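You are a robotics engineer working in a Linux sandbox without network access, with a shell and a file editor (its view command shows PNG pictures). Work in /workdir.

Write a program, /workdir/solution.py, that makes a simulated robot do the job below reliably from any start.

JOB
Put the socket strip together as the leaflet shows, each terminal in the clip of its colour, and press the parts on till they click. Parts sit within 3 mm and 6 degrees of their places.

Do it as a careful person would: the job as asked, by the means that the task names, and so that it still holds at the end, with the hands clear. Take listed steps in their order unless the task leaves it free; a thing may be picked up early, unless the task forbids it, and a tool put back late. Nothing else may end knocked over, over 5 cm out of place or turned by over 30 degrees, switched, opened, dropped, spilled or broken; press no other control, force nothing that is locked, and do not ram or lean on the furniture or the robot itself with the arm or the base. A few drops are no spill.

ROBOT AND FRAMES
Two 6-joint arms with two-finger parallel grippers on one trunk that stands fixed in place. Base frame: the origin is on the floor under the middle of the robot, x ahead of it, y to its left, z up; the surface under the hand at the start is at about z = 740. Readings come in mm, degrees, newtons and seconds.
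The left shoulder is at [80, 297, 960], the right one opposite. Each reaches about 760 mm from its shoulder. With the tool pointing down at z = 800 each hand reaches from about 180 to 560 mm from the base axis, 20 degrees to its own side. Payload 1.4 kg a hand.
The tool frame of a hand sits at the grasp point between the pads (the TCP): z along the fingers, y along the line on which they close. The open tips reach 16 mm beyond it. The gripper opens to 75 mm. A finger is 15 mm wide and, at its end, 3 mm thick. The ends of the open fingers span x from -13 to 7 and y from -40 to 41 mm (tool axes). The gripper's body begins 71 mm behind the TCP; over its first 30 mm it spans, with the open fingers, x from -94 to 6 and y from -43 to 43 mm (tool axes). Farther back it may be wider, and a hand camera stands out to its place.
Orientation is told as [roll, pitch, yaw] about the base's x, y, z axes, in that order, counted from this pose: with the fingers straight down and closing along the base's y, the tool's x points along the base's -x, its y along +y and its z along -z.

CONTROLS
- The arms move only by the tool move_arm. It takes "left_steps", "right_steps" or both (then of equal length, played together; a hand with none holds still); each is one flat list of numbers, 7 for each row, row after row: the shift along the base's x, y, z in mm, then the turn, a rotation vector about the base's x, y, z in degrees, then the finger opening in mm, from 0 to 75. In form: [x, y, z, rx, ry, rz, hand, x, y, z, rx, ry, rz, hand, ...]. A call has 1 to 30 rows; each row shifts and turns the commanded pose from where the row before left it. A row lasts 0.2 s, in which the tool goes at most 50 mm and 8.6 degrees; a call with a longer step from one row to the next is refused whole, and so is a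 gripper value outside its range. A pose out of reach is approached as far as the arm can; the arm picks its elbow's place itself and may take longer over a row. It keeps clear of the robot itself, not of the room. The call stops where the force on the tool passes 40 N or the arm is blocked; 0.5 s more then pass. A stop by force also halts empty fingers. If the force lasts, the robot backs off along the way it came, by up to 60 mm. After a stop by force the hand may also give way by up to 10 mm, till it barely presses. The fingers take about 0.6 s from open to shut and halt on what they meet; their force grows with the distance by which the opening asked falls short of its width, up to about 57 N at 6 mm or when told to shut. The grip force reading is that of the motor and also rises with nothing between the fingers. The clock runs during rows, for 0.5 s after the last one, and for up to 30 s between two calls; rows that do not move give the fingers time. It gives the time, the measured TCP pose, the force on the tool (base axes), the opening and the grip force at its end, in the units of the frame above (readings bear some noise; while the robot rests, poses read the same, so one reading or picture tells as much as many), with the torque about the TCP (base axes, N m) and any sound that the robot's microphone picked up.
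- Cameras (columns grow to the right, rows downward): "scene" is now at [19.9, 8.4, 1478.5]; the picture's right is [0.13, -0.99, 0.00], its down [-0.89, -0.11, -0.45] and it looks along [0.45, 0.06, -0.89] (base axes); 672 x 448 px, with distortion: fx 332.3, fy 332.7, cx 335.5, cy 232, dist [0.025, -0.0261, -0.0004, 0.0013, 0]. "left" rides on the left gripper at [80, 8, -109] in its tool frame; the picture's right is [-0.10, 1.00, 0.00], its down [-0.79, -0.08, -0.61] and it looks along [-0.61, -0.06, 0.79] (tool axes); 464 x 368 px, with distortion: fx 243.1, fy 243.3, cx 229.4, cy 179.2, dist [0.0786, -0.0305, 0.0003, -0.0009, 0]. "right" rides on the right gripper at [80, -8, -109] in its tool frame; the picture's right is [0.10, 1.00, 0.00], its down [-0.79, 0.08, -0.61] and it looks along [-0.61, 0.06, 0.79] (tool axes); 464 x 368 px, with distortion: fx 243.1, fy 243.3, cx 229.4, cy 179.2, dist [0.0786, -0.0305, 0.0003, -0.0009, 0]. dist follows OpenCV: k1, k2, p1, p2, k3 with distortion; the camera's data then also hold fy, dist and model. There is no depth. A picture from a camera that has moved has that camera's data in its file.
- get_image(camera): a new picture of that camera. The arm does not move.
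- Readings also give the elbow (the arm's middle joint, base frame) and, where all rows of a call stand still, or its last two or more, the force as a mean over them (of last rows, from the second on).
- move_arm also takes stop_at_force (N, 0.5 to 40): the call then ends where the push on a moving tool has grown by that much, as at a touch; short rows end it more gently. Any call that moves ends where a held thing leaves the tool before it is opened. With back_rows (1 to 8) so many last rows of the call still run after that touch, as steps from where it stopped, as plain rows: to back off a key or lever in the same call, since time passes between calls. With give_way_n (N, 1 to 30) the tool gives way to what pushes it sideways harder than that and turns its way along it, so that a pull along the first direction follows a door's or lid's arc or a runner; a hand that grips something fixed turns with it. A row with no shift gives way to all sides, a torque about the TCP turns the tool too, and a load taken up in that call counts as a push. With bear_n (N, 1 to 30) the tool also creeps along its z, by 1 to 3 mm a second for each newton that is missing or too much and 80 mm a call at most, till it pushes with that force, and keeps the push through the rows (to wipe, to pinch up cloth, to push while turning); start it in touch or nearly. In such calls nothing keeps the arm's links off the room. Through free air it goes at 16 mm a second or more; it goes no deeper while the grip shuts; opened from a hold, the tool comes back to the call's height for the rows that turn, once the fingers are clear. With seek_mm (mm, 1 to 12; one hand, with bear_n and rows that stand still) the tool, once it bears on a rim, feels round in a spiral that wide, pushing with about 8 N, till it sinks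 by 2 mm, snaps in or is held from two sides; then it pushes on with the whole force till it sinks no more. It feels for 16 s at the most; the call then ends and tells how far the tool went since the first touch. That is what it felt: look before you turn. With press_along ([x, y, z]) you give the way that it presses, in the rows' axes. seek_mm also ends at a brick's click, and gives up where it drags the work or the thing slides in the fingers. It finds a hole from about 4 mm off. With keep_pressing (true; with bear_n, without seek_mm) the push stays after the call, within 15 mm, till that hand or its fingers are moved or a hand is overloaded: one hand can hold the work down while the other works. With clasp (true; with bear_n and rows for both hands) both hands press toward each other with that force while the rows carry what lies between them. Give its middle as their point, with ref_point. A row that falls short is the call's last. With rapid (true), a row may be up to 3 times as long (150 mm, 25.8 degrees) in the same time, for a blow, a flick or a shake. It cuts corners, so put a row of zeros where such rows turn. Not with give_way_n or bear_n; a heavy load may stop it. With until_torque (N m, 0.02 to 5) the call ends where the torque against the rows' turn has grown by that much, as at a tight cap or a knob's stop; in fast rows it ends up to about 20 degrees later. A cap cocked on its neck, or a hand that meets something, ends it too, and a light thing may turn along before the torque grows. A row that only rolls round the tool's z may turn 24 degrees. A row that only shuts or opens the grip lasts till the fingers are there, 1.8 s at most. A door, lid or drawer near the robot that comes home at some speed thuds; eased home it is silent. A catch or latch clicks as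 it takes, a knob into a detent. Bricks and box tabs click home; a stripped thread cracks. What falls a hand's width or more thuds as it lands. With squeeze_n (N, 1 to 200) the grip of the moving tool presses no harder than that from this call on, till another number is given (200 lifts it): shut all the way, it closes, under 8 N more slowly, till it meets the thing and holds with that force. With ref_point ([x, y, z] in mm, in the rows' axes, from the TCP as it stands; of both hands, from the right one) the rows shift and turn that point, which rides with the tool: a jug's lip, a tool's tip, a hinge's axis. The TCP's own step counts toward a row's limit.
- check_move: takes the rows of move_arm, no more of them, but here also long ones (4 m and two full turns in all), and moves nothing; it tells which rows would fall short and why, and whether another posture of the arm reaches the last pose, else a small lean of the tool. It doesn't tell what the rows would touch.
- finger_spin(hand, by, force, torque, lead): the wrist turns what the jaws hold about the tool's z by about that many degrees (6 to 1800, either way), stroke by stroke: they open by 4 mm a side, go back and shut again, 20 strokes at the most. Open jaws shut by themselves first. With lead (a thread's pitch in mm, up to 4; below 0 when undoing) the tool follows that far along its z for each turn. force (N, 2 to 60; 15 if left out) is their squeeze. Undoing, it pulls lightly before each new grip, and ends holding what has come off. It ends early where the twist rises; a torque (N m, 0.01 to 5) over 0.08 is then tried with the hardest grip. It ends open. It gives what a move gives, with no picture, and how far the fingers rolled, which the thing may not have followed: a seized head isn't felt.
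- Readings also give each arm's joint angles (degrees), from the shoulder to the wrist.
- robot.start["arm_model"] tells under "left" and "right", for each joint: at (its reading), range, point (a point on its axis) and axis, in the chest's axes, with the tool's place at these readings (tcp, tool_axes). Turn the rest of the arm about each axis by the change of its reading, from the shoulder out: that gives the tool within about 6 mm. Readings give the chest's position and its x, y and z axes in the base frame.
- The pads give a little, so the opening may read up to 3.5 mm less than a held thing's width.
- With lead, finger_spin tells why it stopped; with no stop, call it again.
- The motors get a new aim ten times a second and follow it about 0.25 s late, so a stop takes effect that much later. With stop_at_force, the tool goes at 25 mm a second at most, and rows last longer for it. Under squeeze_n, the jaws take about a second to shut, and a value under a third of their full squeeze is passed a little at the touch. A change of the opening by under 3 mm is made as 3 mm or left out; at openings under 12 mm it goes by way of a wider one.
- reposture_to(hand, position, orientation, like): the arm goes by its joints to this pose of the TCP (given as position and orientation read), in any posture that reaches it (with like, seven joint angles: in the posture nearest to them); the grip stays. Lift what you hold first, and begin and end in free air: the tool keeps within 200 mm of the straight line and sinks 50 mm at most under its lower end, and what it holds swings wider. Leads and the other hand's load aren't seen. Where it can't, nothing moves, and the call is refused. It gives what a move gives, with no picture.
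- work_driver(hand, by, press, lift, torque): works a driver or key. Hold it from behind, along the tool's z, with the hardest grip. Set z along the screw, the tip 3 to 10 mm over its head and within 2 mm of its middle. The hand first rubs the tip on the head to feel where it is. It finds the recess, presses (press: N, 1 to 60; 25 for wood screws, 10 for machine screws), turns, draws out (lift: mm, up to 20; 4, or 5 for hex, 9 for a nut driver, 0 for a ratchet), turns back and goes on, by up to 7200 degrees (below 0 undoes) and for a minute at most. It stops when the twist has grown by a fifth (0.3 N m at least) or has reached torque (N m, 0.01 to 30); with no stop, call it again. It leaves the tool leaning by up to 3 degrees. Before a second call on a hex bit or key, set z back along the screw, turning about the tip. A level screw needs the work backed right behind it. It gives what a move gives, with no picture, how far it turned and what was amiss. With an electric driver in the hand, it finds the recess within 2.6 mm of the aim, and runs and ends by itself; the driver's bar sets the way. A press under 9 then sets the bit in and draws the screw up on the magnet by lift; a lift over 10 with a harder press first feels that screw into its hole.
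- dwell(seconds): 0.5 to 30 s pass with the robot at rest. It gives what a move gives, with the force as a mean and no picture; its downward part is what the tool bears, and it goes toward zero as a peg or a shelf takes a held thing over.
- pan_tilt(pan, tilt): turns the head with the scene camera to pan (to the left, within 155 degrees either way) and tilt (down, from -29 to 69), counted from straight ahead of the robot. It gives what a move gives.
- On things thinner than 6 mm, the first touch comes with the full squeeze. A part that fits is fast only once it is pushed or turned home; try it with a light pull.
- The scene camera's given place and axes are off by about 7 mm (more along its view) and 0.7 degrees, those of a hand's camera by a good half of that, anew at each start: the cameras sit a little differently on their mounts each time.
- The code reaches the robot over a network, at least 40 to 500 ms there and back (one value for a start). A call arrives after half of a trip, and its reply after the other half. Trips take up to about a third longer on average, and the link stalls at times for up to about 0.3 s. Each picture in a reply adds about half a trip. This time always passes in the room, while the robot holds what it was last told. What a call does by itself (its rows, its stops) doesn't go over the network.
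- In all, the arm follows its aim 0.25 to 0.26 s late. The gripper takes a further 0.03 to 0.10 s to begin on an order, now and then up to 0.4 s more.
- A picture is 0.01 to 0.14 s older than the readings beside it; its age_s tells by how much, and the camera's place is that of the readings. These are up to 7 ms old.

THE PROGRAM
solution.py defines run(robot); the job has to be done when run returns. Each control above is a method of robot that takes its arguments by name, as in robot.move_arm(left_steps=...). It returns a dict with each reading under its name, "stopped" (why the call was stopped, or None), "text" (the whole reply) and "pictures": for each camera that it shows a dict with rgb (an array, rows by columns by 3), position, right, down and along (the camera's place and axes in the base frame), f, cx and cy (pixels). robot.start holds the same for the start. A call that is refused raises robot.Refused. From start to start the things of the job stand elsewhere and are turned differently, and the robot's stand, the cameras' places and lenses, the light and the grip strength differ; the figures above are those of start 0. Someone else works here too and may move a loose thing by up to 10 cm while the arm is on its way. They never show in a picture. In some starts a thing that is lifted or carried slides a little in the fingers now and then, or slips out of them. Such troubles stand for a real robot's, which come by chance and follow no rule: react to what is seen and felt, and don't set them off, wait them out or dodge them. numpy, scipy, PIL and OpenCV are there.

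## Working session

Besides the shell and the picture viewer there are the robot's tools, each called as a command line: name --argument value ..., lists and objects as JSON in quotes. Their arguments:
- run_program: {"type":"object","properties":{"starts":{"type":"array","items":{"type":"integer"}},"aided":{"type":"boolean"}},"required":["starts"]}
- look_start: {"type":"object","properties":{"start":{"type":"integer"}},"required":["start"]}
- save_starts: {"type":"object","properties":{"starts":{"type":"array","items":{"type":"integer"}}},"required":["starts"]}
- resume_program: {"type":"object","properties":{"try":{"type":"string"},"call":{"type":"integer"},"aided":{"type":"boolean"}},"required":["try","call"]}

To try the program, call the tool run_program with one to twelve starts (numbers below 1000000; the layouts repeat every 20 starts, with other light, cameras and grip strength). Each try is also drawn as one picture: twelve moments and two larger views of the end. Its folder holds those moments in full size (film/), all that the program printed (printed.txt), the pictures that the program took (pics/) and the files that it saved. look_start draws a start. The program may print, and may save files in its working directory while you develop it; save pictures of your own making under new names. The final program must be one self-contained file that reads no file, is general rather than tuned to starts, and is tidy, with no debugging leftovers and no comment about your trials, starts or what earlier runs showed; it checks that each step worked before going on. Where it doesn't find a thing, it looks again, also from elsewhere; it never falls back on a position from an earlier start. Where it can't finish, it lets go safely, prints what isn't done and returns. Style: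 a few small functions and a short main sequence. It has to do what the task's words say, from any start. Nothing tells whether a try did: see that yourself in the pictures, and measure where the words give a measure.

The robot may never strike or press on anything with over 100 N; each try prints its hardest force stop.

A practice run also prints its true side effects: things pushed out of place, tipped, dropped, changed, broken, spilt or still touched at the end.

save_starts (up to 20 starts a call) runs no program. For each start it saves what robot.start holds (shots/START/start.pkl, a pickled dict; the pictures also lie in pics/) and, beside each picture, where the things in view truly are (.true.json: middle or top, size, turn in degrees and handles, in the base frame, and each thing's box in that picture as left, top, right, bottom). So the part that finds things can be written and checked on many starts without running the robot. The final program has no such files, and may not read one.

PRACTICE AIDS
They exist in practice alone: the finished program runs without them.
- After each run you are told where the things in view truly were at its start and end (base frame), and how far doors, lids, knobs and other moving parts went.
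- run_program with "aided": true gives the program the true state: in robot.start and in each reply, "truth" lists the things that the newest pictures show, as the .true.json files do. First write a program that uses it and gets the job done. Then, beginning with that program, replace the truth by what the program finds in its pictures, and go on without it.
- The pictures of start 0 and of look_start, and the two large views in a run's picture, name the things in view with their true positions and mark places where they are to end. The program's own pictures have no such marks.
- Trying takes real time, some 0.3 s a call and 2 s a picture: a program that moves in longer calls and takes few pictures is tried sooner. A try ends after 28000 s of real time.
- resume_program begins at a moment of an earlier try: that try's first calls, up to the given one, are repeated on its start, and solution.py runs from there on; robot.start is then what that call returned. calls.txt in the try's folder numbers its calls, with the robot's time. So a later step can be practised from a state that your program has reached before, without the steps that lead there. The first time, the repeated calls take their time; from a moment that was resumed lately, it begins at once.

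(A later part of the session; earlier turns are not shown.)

```bash
cd /workdir && cp solution.py dev/final_055.py && sed -n 1,560p solution.py
```

```text
"""Assembles the socket strip.

Every part is a model of boxes that is fitted to the edges in the pictures. The
fits also correct the arms' readings, so each grasp and each insertion is aimed by sight.
Lengths are in mm, angles in degrees, poses are 4 x 4 matrices.
"""
import itertools
from contextlib import suppress

import cv2
import numpy as np
from numpy.linalg import inv, norm
from scipy.signal import fftconvolve
from scipy.spatial.transform import Rotation


class Mishap(Exception):
    """A step did not work; the robot looks again and starts that step anew."""


class Turned(Mishap):
    """A part lies at another angle than the plan took for granted."""


# ---------------------------------------------------------------- poses

DOWN = np.diag([-1.0, 1.0, -1.0, 1.0])


def pose(vector):
    """The pose of a shift followed by a rotation vector."""
    T = np.eye(4)
    T[:3, :3] = cv2.Rodrigues(np.radians(np.array(vector[3:], float)))[0]
    T[:3, 3] = vector[:3]
    return T


def flat(x=0, y=0, z=0, yaw=0):
    return pose([x, y, z, 0, 0, yaw])


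def raised(T, height):
    return flat(z=height) @ T


def at_height(T, height):
    return raised(T, height - T[2, 3])


def hand_pose(place, lean):
    """The tool at a place, its fingers leaning forward along the place's x."""
    return place @ pose([0, 0, 0, 0, -lean, 0]) @ DOWN


def turn_of(T):
    return Rotation.from_matrix(T[:3, :3]).as_rotvec(degrees=True)


def yaw_of(T):
    return np.degrees(np.arctan2(-T[0, 1], T[1, 1]))


def wrap(angle, period=360):
    return (angle + period / 2) % period - period / 2


def step(start, end):
    """The shift and the turn, in the base's axes, that lead from one pose to another."""
    return np.r_[end[:3, 3] - start[:3, 3], turn_of(end @ inv(start))]


def apply(T, points):
    return points @ T[:3, :3].T + T[:3, 3]


def unit(vectors):
    return vectors / (norm(vectors, axis=-1, keepdims=True) + 1e-9)


def pose_from_angles(position, angles):
    T = flat(*position)
    T[:3, :3] = Rotation.from_euler('xyz', angles, degrees=True).as_matrix()
    return T @ DOWN


def angles_of(T):
    return Rotation.from_matrix((T @ DOWN)[:3, :3]).as_euler('xyz', degrees=True)


# ---------------------------------------------------------------- the parts' shapes
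# A shape's x runs along the strip, and its origin is the middle of its underside.

WHITE, BLACK, GREY, SHADED = (240, 237, 230), (35, 35, 38), (110, 112, 128), (110, 106, 100)
RED, ORANGE = (190, 45, 40), (240, 140, 50)
BROWN, GREEN, BLUE = (130, 75, 45), (75, 135, 50), (60, 95, 175)
TABLE, TRAY, EITHER = (110, 108, 105), (78, 110, 92), (100, 109, 101)
CLIPS = {BROWN: -50, GREEN: 0, BLUE: 50}
TABLE_TOP, TRAY_FLOOR = 740, 744


class Shape:
    """Coloured boxes, with points along their edges."""

    def __init__(self, boxes):
        self.boxes = np.array(boxes, np.float32).reshape(-1, 3, 3)
        points, along = [], []
        for (low, high, _), axis, u, v in itertools.product(self.boxes, range(3), (0, 1), (0, 1)):
            count = max(1, int(round((high - low)[axis] ** 0.8 / 1.3)))
            for t in (np.arange(count) + 0.5) / count:
                points.append(low + np.roll([t, u, v], axis) * (high - low))
                along.append(np.eye(3)[axis])
        self.points, self.along = np.array(points), np.array(along)
        self.size = self.boxes[:, 1].max(0) - self.boxes[:, 0].min(0)


def box(x, y, length, width, bottom, top, colour):
    return [[(x - length / 2, y - width / 2, bottom), (x + length / 2, y + width / 2, top), colour]]


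def pair(x, y, *rest):
    return box(x, y, *rest) + box(-x, -y, *rest)


def housing_boxes():
    boxes = box(0, 0, 184, 53, 0, 3, SHADED) + pair(0, 28, 190, 3, 0, 38, WHITE) + pair(93.5, 0, 3, 18, 0, 16, WHITE)
    boxes += pair(93.5, 17.75, 3, 17.5, 0, 38, WHITE) + pair(93.5, -17.75, 3, 17.5, 0, 38, WHITE)
    for colour, x in CLIPS.items():
        dim = 0.7 * np.array(colour)
        boxes += box(x, 0, 18.8, 28.8, 0, 3.3, dim)
        for side in (-1, 1):
            boxes += box(x, side * 15.35, 22.6, 1.9, 3, 8.5, dim) + box(x + side * 10.35, 0, 1.9, 28.8, 3, 8.5, dim)
    return boxes


def ladder(window, bottom, top, colour):
    """A frame with three square windows."""
    rail, end = 29.5 - window / 2, 41 - window / 2
    return (pair(0, 29.5 - rail / 2, 190, rail, bottom, top, colour)
            + pair(27, 0, 54 - window, window, bottom, top, colour)
            + pair(95 - end / 2, 0, end, window, bottom, top, colour))


class Kind:
    """A kind of thing: its shape, how it is held and where it goes."""

    def __init__(self, name, boxes, hold, seats=(), height=0, lead_in=0, tilt=(4, 4), push=20, span=14, turn=0, bar=0):
        self.name, self.shape = name, Shape(boxes)
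        self.hold, self.turn, self.bar = hold, turn, bar    # the pads' height, their turn, a frame's crossbar
        self.seats = [flat(x, 0, height) for x in seats]
        self.lead_in = lead_in        # how far above its seat it lands when it misses
        self.tilt = np.array(tilt)    # its slant along and across the strip as it lands; below 0 if it goes over a peg
        self.push = push              # the most newtons that it is pressed with while it is held
        self.span = span              # the opening with which the fingertips press on its top


HOUSING = Kind('housing', housing_boxes(), 28)
TERMINALS = [Kind(name + ' terminal', box(0, 0, 18, 28, 0, 16.3, colour), 14.5, [CLIPS[colour]], 4, 4.5, (7, 4.5))
             for name, colour in (('brown', BROWN), ('green', GREEN), ('blue', BLUE))]
GROMMET = Kind('grommet', box(0, 0, 4, 17.2, 3, 24, BLACK) + pair(4, 0, 4, 26, 1.8, 24, BLACK),
               18, [-93.5, 93.5], 14, 22, (-12, 10), push=10, turn=90)
CARRIER = Kind('carrier', ladder(44, 6, 14, GREY) + pair(0, 24.6, 168, 3, 0, 6, GREY),
               16, [0], 32, 6, (1, 4), push=25, span=49, bar=10)
SOCKET = Kind('socket', box(0, 0, 43.2, 43.2, 0, 16, BLACK) + box(0, 0, 48, 48, 16, 30, WHITE),
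              25, [-54, 54], 30, 16, span=40)
SWITCH = Kind('switch', box(0, 0, 43.2, 43.2, 0, 16, BLACK) + box(0, 0, 48, 48, 16, 21, BLACK)
              + pair(12, 0, 8, 20, 21, 27, ORANGE), 23, [0], 30, 16, push=10, span=32)
ROCKER = Kind('rocker', box(0, 0, 22.2, 46.5, 0.35, 11.55, RED), 11, [-12, 12], 51, 6, (-9, -5))
COVER = Kind('cover', ladder(49, 0, 12, WHITE), 11, [0], 46, 14.5, (-3, -4), push=25, span=51, bar=5)
LEAFLET = TERMINALS + [GROMMET, CARRIER, SOCKET, SWITCH, ROCKER, COVER]

# A grommet that lies on its face, with its foot toward x, and how it is set down so that it rocks upright.
TOPPLED = Kind('toppled grommet', box(0, 0, 23, 26, 0, 4, BLACK) + box(0, 0, 20, 17.2, 4, 8, BLACK)
               + box(0, 0, 23, 26, 8, 12, BLACK), 11)
STANDING = pose([-6, 0, 11.5, 0, 80, 0])

# What shows how a square part is turned: a socket's holes, and the groove that a grommet has on all sides but its top.
PIN_HOLES = np.array([[(x, y, 17.7) for x in (-10.5, -9.5, -8.5, 8.5, 9.5, 10.5)] for y in (-1, 0, 1)])
GROOVE = np.array([[(-11.5, y, z) for y in range(-6, 7, 2)] for z in (3, 9, 5, 6, 7)])

# The housing as it looks once the carrier shades its inside.
CLOSED = Shape(box(0, 0, 190, 59, 0, 38, WHITE) + pair(93.5, 0, 12, 26, 14, 38, BLACK)
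               + ladder(44, 38, 46, GREY) + box(0, 0, 153, 45, 38, 45.5, BLACK))


class Thing:
    def __init__(self, kind, place=None):
        self.become(kind, place)
        self.askew = False    # a frame that was dropped may lie on a rim or on the housing

    def become(self, kind, place):
        self.kind, self.shape, self.pose = kind, kind.shape, place

    def ground(self):
        return EITHER if self.askew else TRAY if self.pose[2, 3] > TABLE_TOP + 2 else TABLE

    def guesses(self, *spread):
        """Poses round the supposed one."""
        return [self.pose @ pose(x) for x in np.random.default_rng().normal(size=(24, 6)) * spread]

    def add(self, kind, seat):
        boxes = kind.shape.boxes.copy()
        boxes[:, :2] += seat[:3, 3]
        self.shape = CLOSED if kind is CARRIER else Shape(np.vstack([self.shape.boxes, boxes]))


# ---------------------------------------------------------------- fitting shapes to pictures

FITS = 0.48    # the share of a shape's edges that a picture has to show


class Picture:
    def __init__(self, data):
        self.data = data
        self.rgb = data['rgb'].astype(np.float32)
        steps = np.diff(cv2.blur(self.rgb, (1, 5)), axis=1)
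        self.grain = 0.5 + 2.5 * np.median(abs(steps.mean(2)))
        self.mask = np.zeros(self.rgb.shape[:2], np.uint8)
        self.pose = flat(*data['position'])
        axes = np.array([data['right'], data['down'], data['along']]).T
        self.pose[:3, :3] = Rotation.from_matrix(axes).as_matrix()

    def project(self, points):
        """The pixels of points that are given in the camera's frame."""
        k1, k2, p1, p2, k3 = self.data['dist']
        depth = np.maximum(points[..., 2], 1)
        x, y = points[..., 0] / depth, points[..., 1] / depth
        r = np.minimum(x * x + y * y, 2.5)
        gain = 1 + r * (k1 + r * (k2 + r * k3))
        u = x * gain + 2 * p1 * x * y + p2 * (r + 2 * x * x)
        v = y * gain + 2 * p2 * x * y + p1 * (r + 2 * y * y)
        return np.stack([self.data['cx'] + self.data['f'] * u, self.data['cy'] + self.data['fy'] * v], -1)

    def shows(self, pixels):
        column, row = pixels.round().astype(int).T
        height, width = self.mask.shape
        inside = (column > 3) & (column < width - 4) & (row > 3) & (row < height - 4)
        inside[inside] = self.mask[row[inside], column[inside]] == 0
        return inside

    def normals(self, points, along):
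        """Which way is across each edge in the picture, and how long a millimetre of it looks."""
        tangent = self.project(points + along) - self.project(points)
        return unit(tangent[:, ::-1] * [-1, 1]), norm(tangent, axis=1)


def sample(image, pixels, how=cv2.INTER_LINEAR):
    return cv2.remap(image, pixels.astype(np.float32), None, how, borderMode=cv2.BORDER_REPLICATE)


def cast(rays, shapes, poses, ground):
    """Depth, colour and face (0 to 2, or 3 for the ground) that rays from the camera meet."""
    depth, colour, face = np.full(len(rays), 9.0), np.tile(ground, (len(rays), 1)) * 1.0, np.full(len(rays), 3)
    for shape, T in zip(shapes, poses):
        slope = (1 / (rays @ T[:3, :3] + 1e-7)).T.astype(np.float32)
        ends = (shape.boxes[:, :2] - inv(T)[:3, 3].astype(np.float32))[..., None] * slope
        enter, leave = np.minimum(ends[:, 0], ends[:, 1]), np.maximum(ends[:, 0], ends[:, 1]).min(1)
        reach = enter.max(1)
        reach[(reach > leave) | (reach < 0)] = 9
        hit = np.flatnonzero(reach.min(0) < depth)
        nearest = reach.argmin(0)[hit]
        depth[hit], colour[hit] = reach[nearest, hit], shape.boxes[nearest, 2]
        face[hit] = enter[nearest, :, hit].argmax(1)
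    return depth, colour, face


def contrast(colours, faces):
    """The change of colour across edges that holds in any light; zero where there is none."""
    least, most = np.array([0.25, 0.25, 0.8, 0.6])[faces], np.array([0.85, 0.85, 1.3, 1.3])[faces]
    level, hue = norm(colours, axis=2), unit(colours)
    brighter = np.maximum(level * least - (level * most)[::-1], 0)
    change = (hue[0] - hue[1]) * (level * (least + most) / 2).mean(0)[:, None]
    change += (brighter[0] - brighter[1])[:, None] * unit(hue.sum(0))
    return unit(change) * (norm(change, axis=1) > 12)[:, None]


def shape_edges(picture, shapes, poses, ground):
    """The edge points in sight: their numbers, normals, changes of colour and weights."""
    points = np.vstack([apply(T, shape.points) for shape, T in zip(shapes, poses)])
    along = np.vstack([shape.along @ T[:3, :3].T for shape, T in zip(shapes, poses)])
    index = np.flatnonzero(picture.shows(picture.project(points)) & (points[:, 2] > 0.6 * norm(points, axis=1)))
    points, along = points[index], along[index]
    aside = 0.3 * unit(np.cross(points, along))
    depths, colours, faces = map(np.array, zip(*(cast(points + s * aside, shapes, poses, ground) for s in (1, -1))))
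    gap = (depths - 1) * norm(points, axis=1)
    real = (colours[0] != colours[1]).any(1) | (faces[0] != faces[1]) | (abs(gap[0] - gap[1]) > 3)
    keep = real & (gap.min(0) > -1.5)
    normal, length = picture.normals(points, along)
    return index[keep], normal[keep], contrast(colours, faces)[keep], np.minimum(length, 1)[keep]


def find_edges(picture, pixels, normal, change, reach):
    """How far along its normal each edge lies from its pixel, and how clear it is."""
    offsets = np.arange(-reach - 1, reach + 1.1, 0.5)
    line = pixels[:, None] + normal[:, None] * offsets[:, None]
    tangent = (normal[:, ::-1] * [1, -1])[:, None]
    profile = sum(sample(picture.rgb, line + k * tangent, cv2.INTER_CUBIC) for k in range(-2, 3)) / 5
    slope, known = profile[:, 2:] - profile[:, :-2], change.any(1)
    strength = np.where(known[:, None], (slope * change[:, None]).sum(2), norm(slope, axis=2) * (reach <= 2))
    before, at, after, offsets = strength[:, :-2], strength[:, 1:-1], strength[:, 2:], offsets[2:-2]
    merit = at * (at >= before) * (at > after) * np.exp(-(offsets / reach) ** 2)
    best = np.arange(len(merit)), merit.argmax(1)
    fraction = 0.25 * (before - after)[best] / np.minimum((before - 2 * at + after)[best], -1e-3)
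    grain = picture.grain * np.where(known, np.hypot(change.sum(1) / 1.8, 0.3), 1)
    clarity = np.clip((at[best] / grain - 0.8) / 4, 0, 1) * (merit[best] > 0) * np.where(known, 1, 0.3)
    return offsets[best[1]] + np.clip(fraction, -0.5, 0.5), clarity


def linearise(picture, points_at, x, index):
    """The pixels of some edge points, and how they move with each unknown."""
    pixels = picture.project(points_at(x)[index])
    moved = [picture.project(points_at(x + 0.01 * e)[index]) for e in np.eye(len(x))]
    return pixels, (np.stack(moved, -1) - pixels[..., None]) / 0.01


def rough_search(picture, points_at, edges_at, cov):
    """Tries many values of the unknowns, ever closer round the best ones."""
    random, root = np.random.default_rng(0), np.linalg.cholesky(cov)
    best = np.zeros((1, len(cov)))
    for count, spread, width in ((3000, 1, 3), (1000, 0.4, 2.5), (700, 0.2, 2), (700, 0.08, 1.2)):
        index, normal, change, _ = edges_at(best[0])
        use = random.permutation(np.flatnonzero(change.any(1)))[:150]
        if len(use) < 5:
            break
        pixels, slopes = linearise(picture, points_at, best[0], index[use])
        trials = best[np.arange(count) % len(best)] + spread * random.normal(size=(count, len(cov))) @ root.T
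        pixels = pixels + np.tensordot(trials - best[0], slopes, (1, 2))
        image = cv2.GaussianBlur(picture.rgb, (0, 0), width / 2.5)
        across = sample(image, pixels + width * normal[use]) - sample(image, pixels - width * normal[use])
        merit = np.tanh(np.einsum('tpc,pc->tp', across, change[use]) / 40).mean(1)
        merit -= 0.002 * (np.linalg.solve(root, trials.T) ** 2).sum(0)
        best = trials[np.argsort(-merit)[:int(12 * spread) + 1]]
    return best[0]


def align(picture, points_at, edges_at, cov, rough=True):
    """Fits unknowns of mean zero and covariance cov, so that points_at(x) lies on the picture's edges.

    Returns the unknowns, their new covariance, and for each edge point the weight
    with which it was expected and with which it was found.
    """
    x = rough_search(picture, points_at, edges_at, cov) if rough else np.zeros(len(cov))
    prior = information = inv(cov)
    expected, found = np.zeros((2, len(points_at(x))))
    for reach in (5, 3, 2, 1.5):
        index, normal, change, weight = edges_at(x)
        if len(index) < 5:
            return x, cov, expected, found
        pixels, slopes = linearise(picture, points_at, x, index)
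        offset, clarity = find_edges(picture, pixels, normal, change, reach)
        slopes, move = np.einsum('pk,pkx->px', normal, slopes), np.zeros(len(x))
        for _ in range(5):
            trust = weight * clarity / (1 + ((offset - slopes @ move) * 3 / reach) ** 2)
            information = prior + slopes.T @ (slopes * trust[:, None])
            move = np.linalg.solve(information, slopes.T @ (trust * offset) - prior @ x)
        x = x + move
    expected[index] = weight * np.where(change.any(1), 1, 0.5)
    found[index] = expected[index] * (clarity > 0.2) * (abs(offset - slopes @ move) < 0.8)
    return x, inv(information), expected, found


def fit_shapes(picture, shapes, poses_at, cov, ground, rough=True):
    """Fits shapes whose poses in the camera's frame are poses_at(x); also tells how well each fits."""
    def points_at(x):
        return np.vstack([apply(T, shape.points) for shape, T in zip(shapes, poses_at(x))])

    def edges_at(x):
        return shape_edges(picture, shapes, poses_at(x), ground)

    x, cov, expected, found = align(picture, points_at, edges_at, cov, rough)
    starts = np.cumsum([0] + [len(shape.points) for shape in shapes[:-1]])
    return x, cov, np.add.reduceat(found, starts), np.add.reduceat(expected, starts)


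# Corners of a finger in the tool's frame, with y counted outward from its pad.
FINGER = np.array([[6.3, 2.5, 14], [7.5, 6.5, -14.2], [7.55, 18.3, -42.9],
                   [6.3, 0, 14], [-7.7, 0, 14], [-37.6, 0.7, -25.1], [7.5, 0, -52], [7.5, 28, -52], [-60, 10, -52]])


def finger_corners(side, opening):
    return (FINGER + [0, opening / 2, 0]) * [1, side, 1]


def mask_gripper(picture, mount, opening):
    picture.mask[270:] = 1
    for side in (-1, 1):
        outline = picture.project(apply(inv(mount), finger_corners(side, opening)))
        cv2.fillConvexPoly(picture.mask, cv2.convexHull(outline.round().astype(np.int32)), 1)
    picture.mask = cv2.dilate(picture.mask, np.ones((7, 7), np.uint8))


def fit_mount(picture, mount, opening):
    """The camera's true pose in the tool's frame, from the outline of the open fingers."""
    points, along, outward = [], [], []
    for side, (a, b, count, out) in itertools.product((-1, 1), ((0, 1, 10, 1), (1, 2, 16, 1), (3, 4, 6, -1),
                                                                (4, 5, 14, -1), (3, 0, 3, 0))):
        corners = finger_corners(side, opening)
        points += list(np.linspace(corners[a], corners[b], count + 2)[1:-1])
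        along += [unit(corners[b] - corners[a])] * count
        outward += [(0, side * out, out == 0)] * count

    def points_at(x, shift=0):
        return apply(inv(mount @ pose(x)), np.array(points) + shift)

    def edges_at(x):
        normal, _ = picture.normals(points_at(x), points_at(x, along) - points_at(x))
        way = np.sign(((picture.project(points_at(x, outward)) - picture.project(points_at(x))) * normal).sum(1))
        return np.arange(len(way)), normal * way[:, None], unit(np.ones((len(way), 3))), np.full(len(way), 4.0)

    x, _, expected, found = align(picture, points_at, edges_at, np.diag([4, 4, 6, 0.3, 0.3, 0.3]) ** 2)
    return mount @ pose(x), found.sum() / expected.sum()


# ---------------------------------------------------------------- finding things by their looks

CELL = 2.5


def grid(middle, half):
    """Points on the table round a middle."""
    x, y = (m + CELL * np.arange(-(h // CELL), h // CELL + 1) for m, h in zip(middle, half))
    return np.stack(np.meshgrid(x, y, [TABLE_TOP], indexing='ij'), -1)[:, :, 0]


def grown(mask, x, y=None):
    """The cells within so many mm of a mask."""
    size = 2 * int(x / CELL) + 1, 2 * int((y or x) / CELL) + 1
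    return cv2.dilate(mask.astype(np.uint8), np.ones(size, np.uint8)) > 0


def hull(mask):
    cells = mask.astype(np.uint8)
    return cv2.fillConvexPoly(cells, cv2.convexHull(cv2.findNonZero(cells)), 1) > 0


def span(mask):
    cells = mask.astype(np.uint8)
    return cv2.rectangle(cells, cv2.boundingRect(cells), 1, cv2.FILLED) > 0


def correlate(image, kernel):
    return fftconvolve(image, kernel[::-1, ::-1].astype(np.float32), 'same', (0, 1))


def tones(rgb):
    """Colours on a scale on which brightness counts less than hue."""
    logs = np.log(np.maximum(rgb, 0) + 25, dtype=np.float32)
    return logs - 0.8 * logs.mean(-1, keepdims=True)


class TopView:
    """A picture laid out flat on the table."""

    def __init__(self, picture, camera, middle, half):
        self.eye, self.points = camera[:3, 3], grid(middle, half)
        seen = apply(inv(camera), self.points)
        pixels = picture.project(seen)
        self.shown = picture.shows(pixels.reshape(-1, 2)).reshape(pixels.shape[:2]) & (seen[..., 2] > 0)
        self.rgb = sample(picture.rgb, pixels)
        self.blur = 0.3 + (self.eye[2] - TABLE_TOP) / picture.data['f'] / CELL

    def render(self, shape, place, ground):
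        """The cells round a shape at a place, their colours, and which of them are close to it."""
        corners = apply(place, shape.points) - self.eye
        corners = self.eye[:2] + corners[:, :2] * (TABLE_TOP - self.eye[2]) / corners[:, 2:]
        points = grid((corners.min(0) + corners.max(0)) / 2, np.ptp(corners, axis=0) / 2 + 10)
        _, colour, face = cast(points.reshape(-1, 3) - self.eye, [shape], [flat(*-self.eye) @ place], ground)
        colour, face = colour.reshape(points.shape), face.reshape(points.shape[:2])
        shadow = cv2.GaussianBlur((face < 3) * 1.0, (0, 0), 8 / CELL)
        colour *= np.choose(face, (0.5, 0.5, 1, 1 - 0.7 * shadow))[..., None]
        grey = colour.mean(2, keepdims=True).repeat(3, 2)
        hue = cv2.GaussianBlur(colour - grey, (0, 0), 1.6 * self.blur)
        return points, cv2.GaussianBlur(grey, (0, 0), self.blur) + hue, hull(grown(face < 3, 10))

    def search(self, shape, ground, yaws, allowed):
        """The best likeness of a shape among the allowed cells, and the pose that has it."""
        if not allowed.any():
            return 0, None
        window = np.ix_(*(grown(allowed, shape.size.max() / 2 + 20).any(axis) for axis in (1, 0)))
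        image = tones(np.where(self.shown[..., None], self.rgb, np.median(self.rgb[allowed], 0))[window])
        image, cells, allowed = image - image.mean((0, 1)), self.points[window], allowed[window]
        power = (image ** 2).sum(2, keepdims=True)
        shrink, best = 1 - shape.size[2] / (self.eye[2] - TABLE_TOP), (0, None)
        for yaw in yaws:
            place = flat(*cells[allowed].mean(0)[:2], TRAY_FLOOR if ground == TRAY else TABLE_TOP, yaw)
            points, rgb, close = self.render(shape, place, ground)
            template, weight = tones(rgb) - tones(rgb)[close].mean(0), close[..., None] / close.sum()
            shared = correlate(image, template * weight).sum(2)
            seen = correlate(power, weight)[..., 0] - (correlate(image, weight) ** 2).sum(2)
            likeness = allowed * 2 * shared / (seen + template[close].var(0).sum())
            if likeness.max() > best[0]:
                shift = cells.reshape(-1, 3)[likeness.argmax()] - points.mean((0, 1))
                best = likeness.max(), flat(*shift * shrink) @ place
        return best

    def trays(self):
        """The cells of the two green trays; the grey table shows the colour of the light."""
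        rgb = cv2.GaussianBlur(self.rgb, (0, 0), 1) + 10
        red, green, blue = np.moveaxis(rgb / np.median(rgb[self.shown], 0), -1, 0)
        count, patches = cv2.connectedComponents(((green > 1.2 * red) & (green > blue) & self.shown).astype(np.uint8))
        return sorted((hull(patches == patch) for patch in range(1, count)), key=np.sum)[-2:]

    def under(self, thing, margin, height=0):
        """The cells that a thing's outline covers, taken at some height over the table."""
        points = self.points + (self.eye - self.points) * height / (self.eye[2] - TABLE_TOP)
        return (abs(apply(inv(thing.pose), points)[..., :2]) < thing.shape.size[:2] / 2 + margin).all(2)


def fallen(picture, thing):
    """The pose of a frame that lies askew near where it was dropped."""
    def fit(place):
        x, _, found, expected = fit_shapes(picture, [thing.shape], lambda x: [inv(picture.pose) @ place @ pose(x)],
                                           np.diag([14, 14, 5, 3, 4, 6]) ** 2, EITHER)
        return found[0] / (expected[0] + 3), place @ pose(x)

    thing.pose = flat(*thing.pose[:2, 3], TRAY_FLOOR + 12, yaw_of(thing.pose))
    return max(map(fit, thing.guesses(25, 25, 5, 0, 5, 14)), key=lambda find: find[0])[1]


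# ---------------------------------------------------------------- the arms

JOINTS = [0, 1, 3, 4, 5, 6]
STIFFNESS = np.radians([80, 80, 80, 10, 10, 10])          # N m per degree
FRICTION = np.array([0.22, 1.35, 0.7, 0.6, 0.63, 0.56])   # how far a joint trails its aim
BACKLASH = np.array([0.19, 0, 0, 0.05, 0.1, 0.05])        # how far a link trails its motor
STILL = np.array([0.04, 0.05, 0.04, 0.08, 0.08, 0.15])    # smaller turns are not worth making
BENT = 34                                                 # with a straighter elbow the readings are too far off
CHEST, FAR = 200, 660                                     # a camera stays ahead of one x, no hand gets past the other
WIDE, TRAVEL = 75, 845                                    # the widest opening; a height clear of all parts


class Arm:
    """An arm that is aimed in true poses: it allows for friction, backlash and its readings' errors."""

    def __init__(self, robot, side):
        self.robot, self.side, self.reply = robot, side, robot.start
        model, chest = robot.start['arm_model'][side], np.array(robot.start['chest position'])
        self.axes = unit(np.array(model['axis'])[JOINTS])
        self.pivots = np.array(model['point'])[JOINTS] + chest
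        self.zero, self.limits = np.array(model['at'])[JOINTS], np.array(model['range'])[JOINTS]
        self.limits[2, 0] = BENT
        self.tool = self.pose_read()
        self.mount = inv(self.tool) @ Picture(robot.start['pictures'][side]).pose
        self.motors = self.links = self.aim = self.seen_at = self.zero
        self.origin, self.bias, self.bias_cov = np.eye(4), np.zeros(6), np.diag([1, 2.5, 2.5, 3, 2, 2.0]) ** 2
        self.friction, self.way = FRICTION, np.zeros(6)
        self.opening, self.held, self.in_hand = WIDE, None, None
        self.calibrated = self.parked = self.clicked = False

    def pose_read(self):
        return pose_from_angles(self.reply[self.side + '_position'], self.reply[self.side + '_orientation'])

    def width(self):
        return self.reply[self.side + '_gripper_width']

    def force(self):
        return norm(self.reply[self.side + '_wrist_force'])

    def forward(self, joints):
        """The tool's pose, and its shift and turn per degree of each joint."""
        T, axes, pivots = np.eye(4), [], []
```

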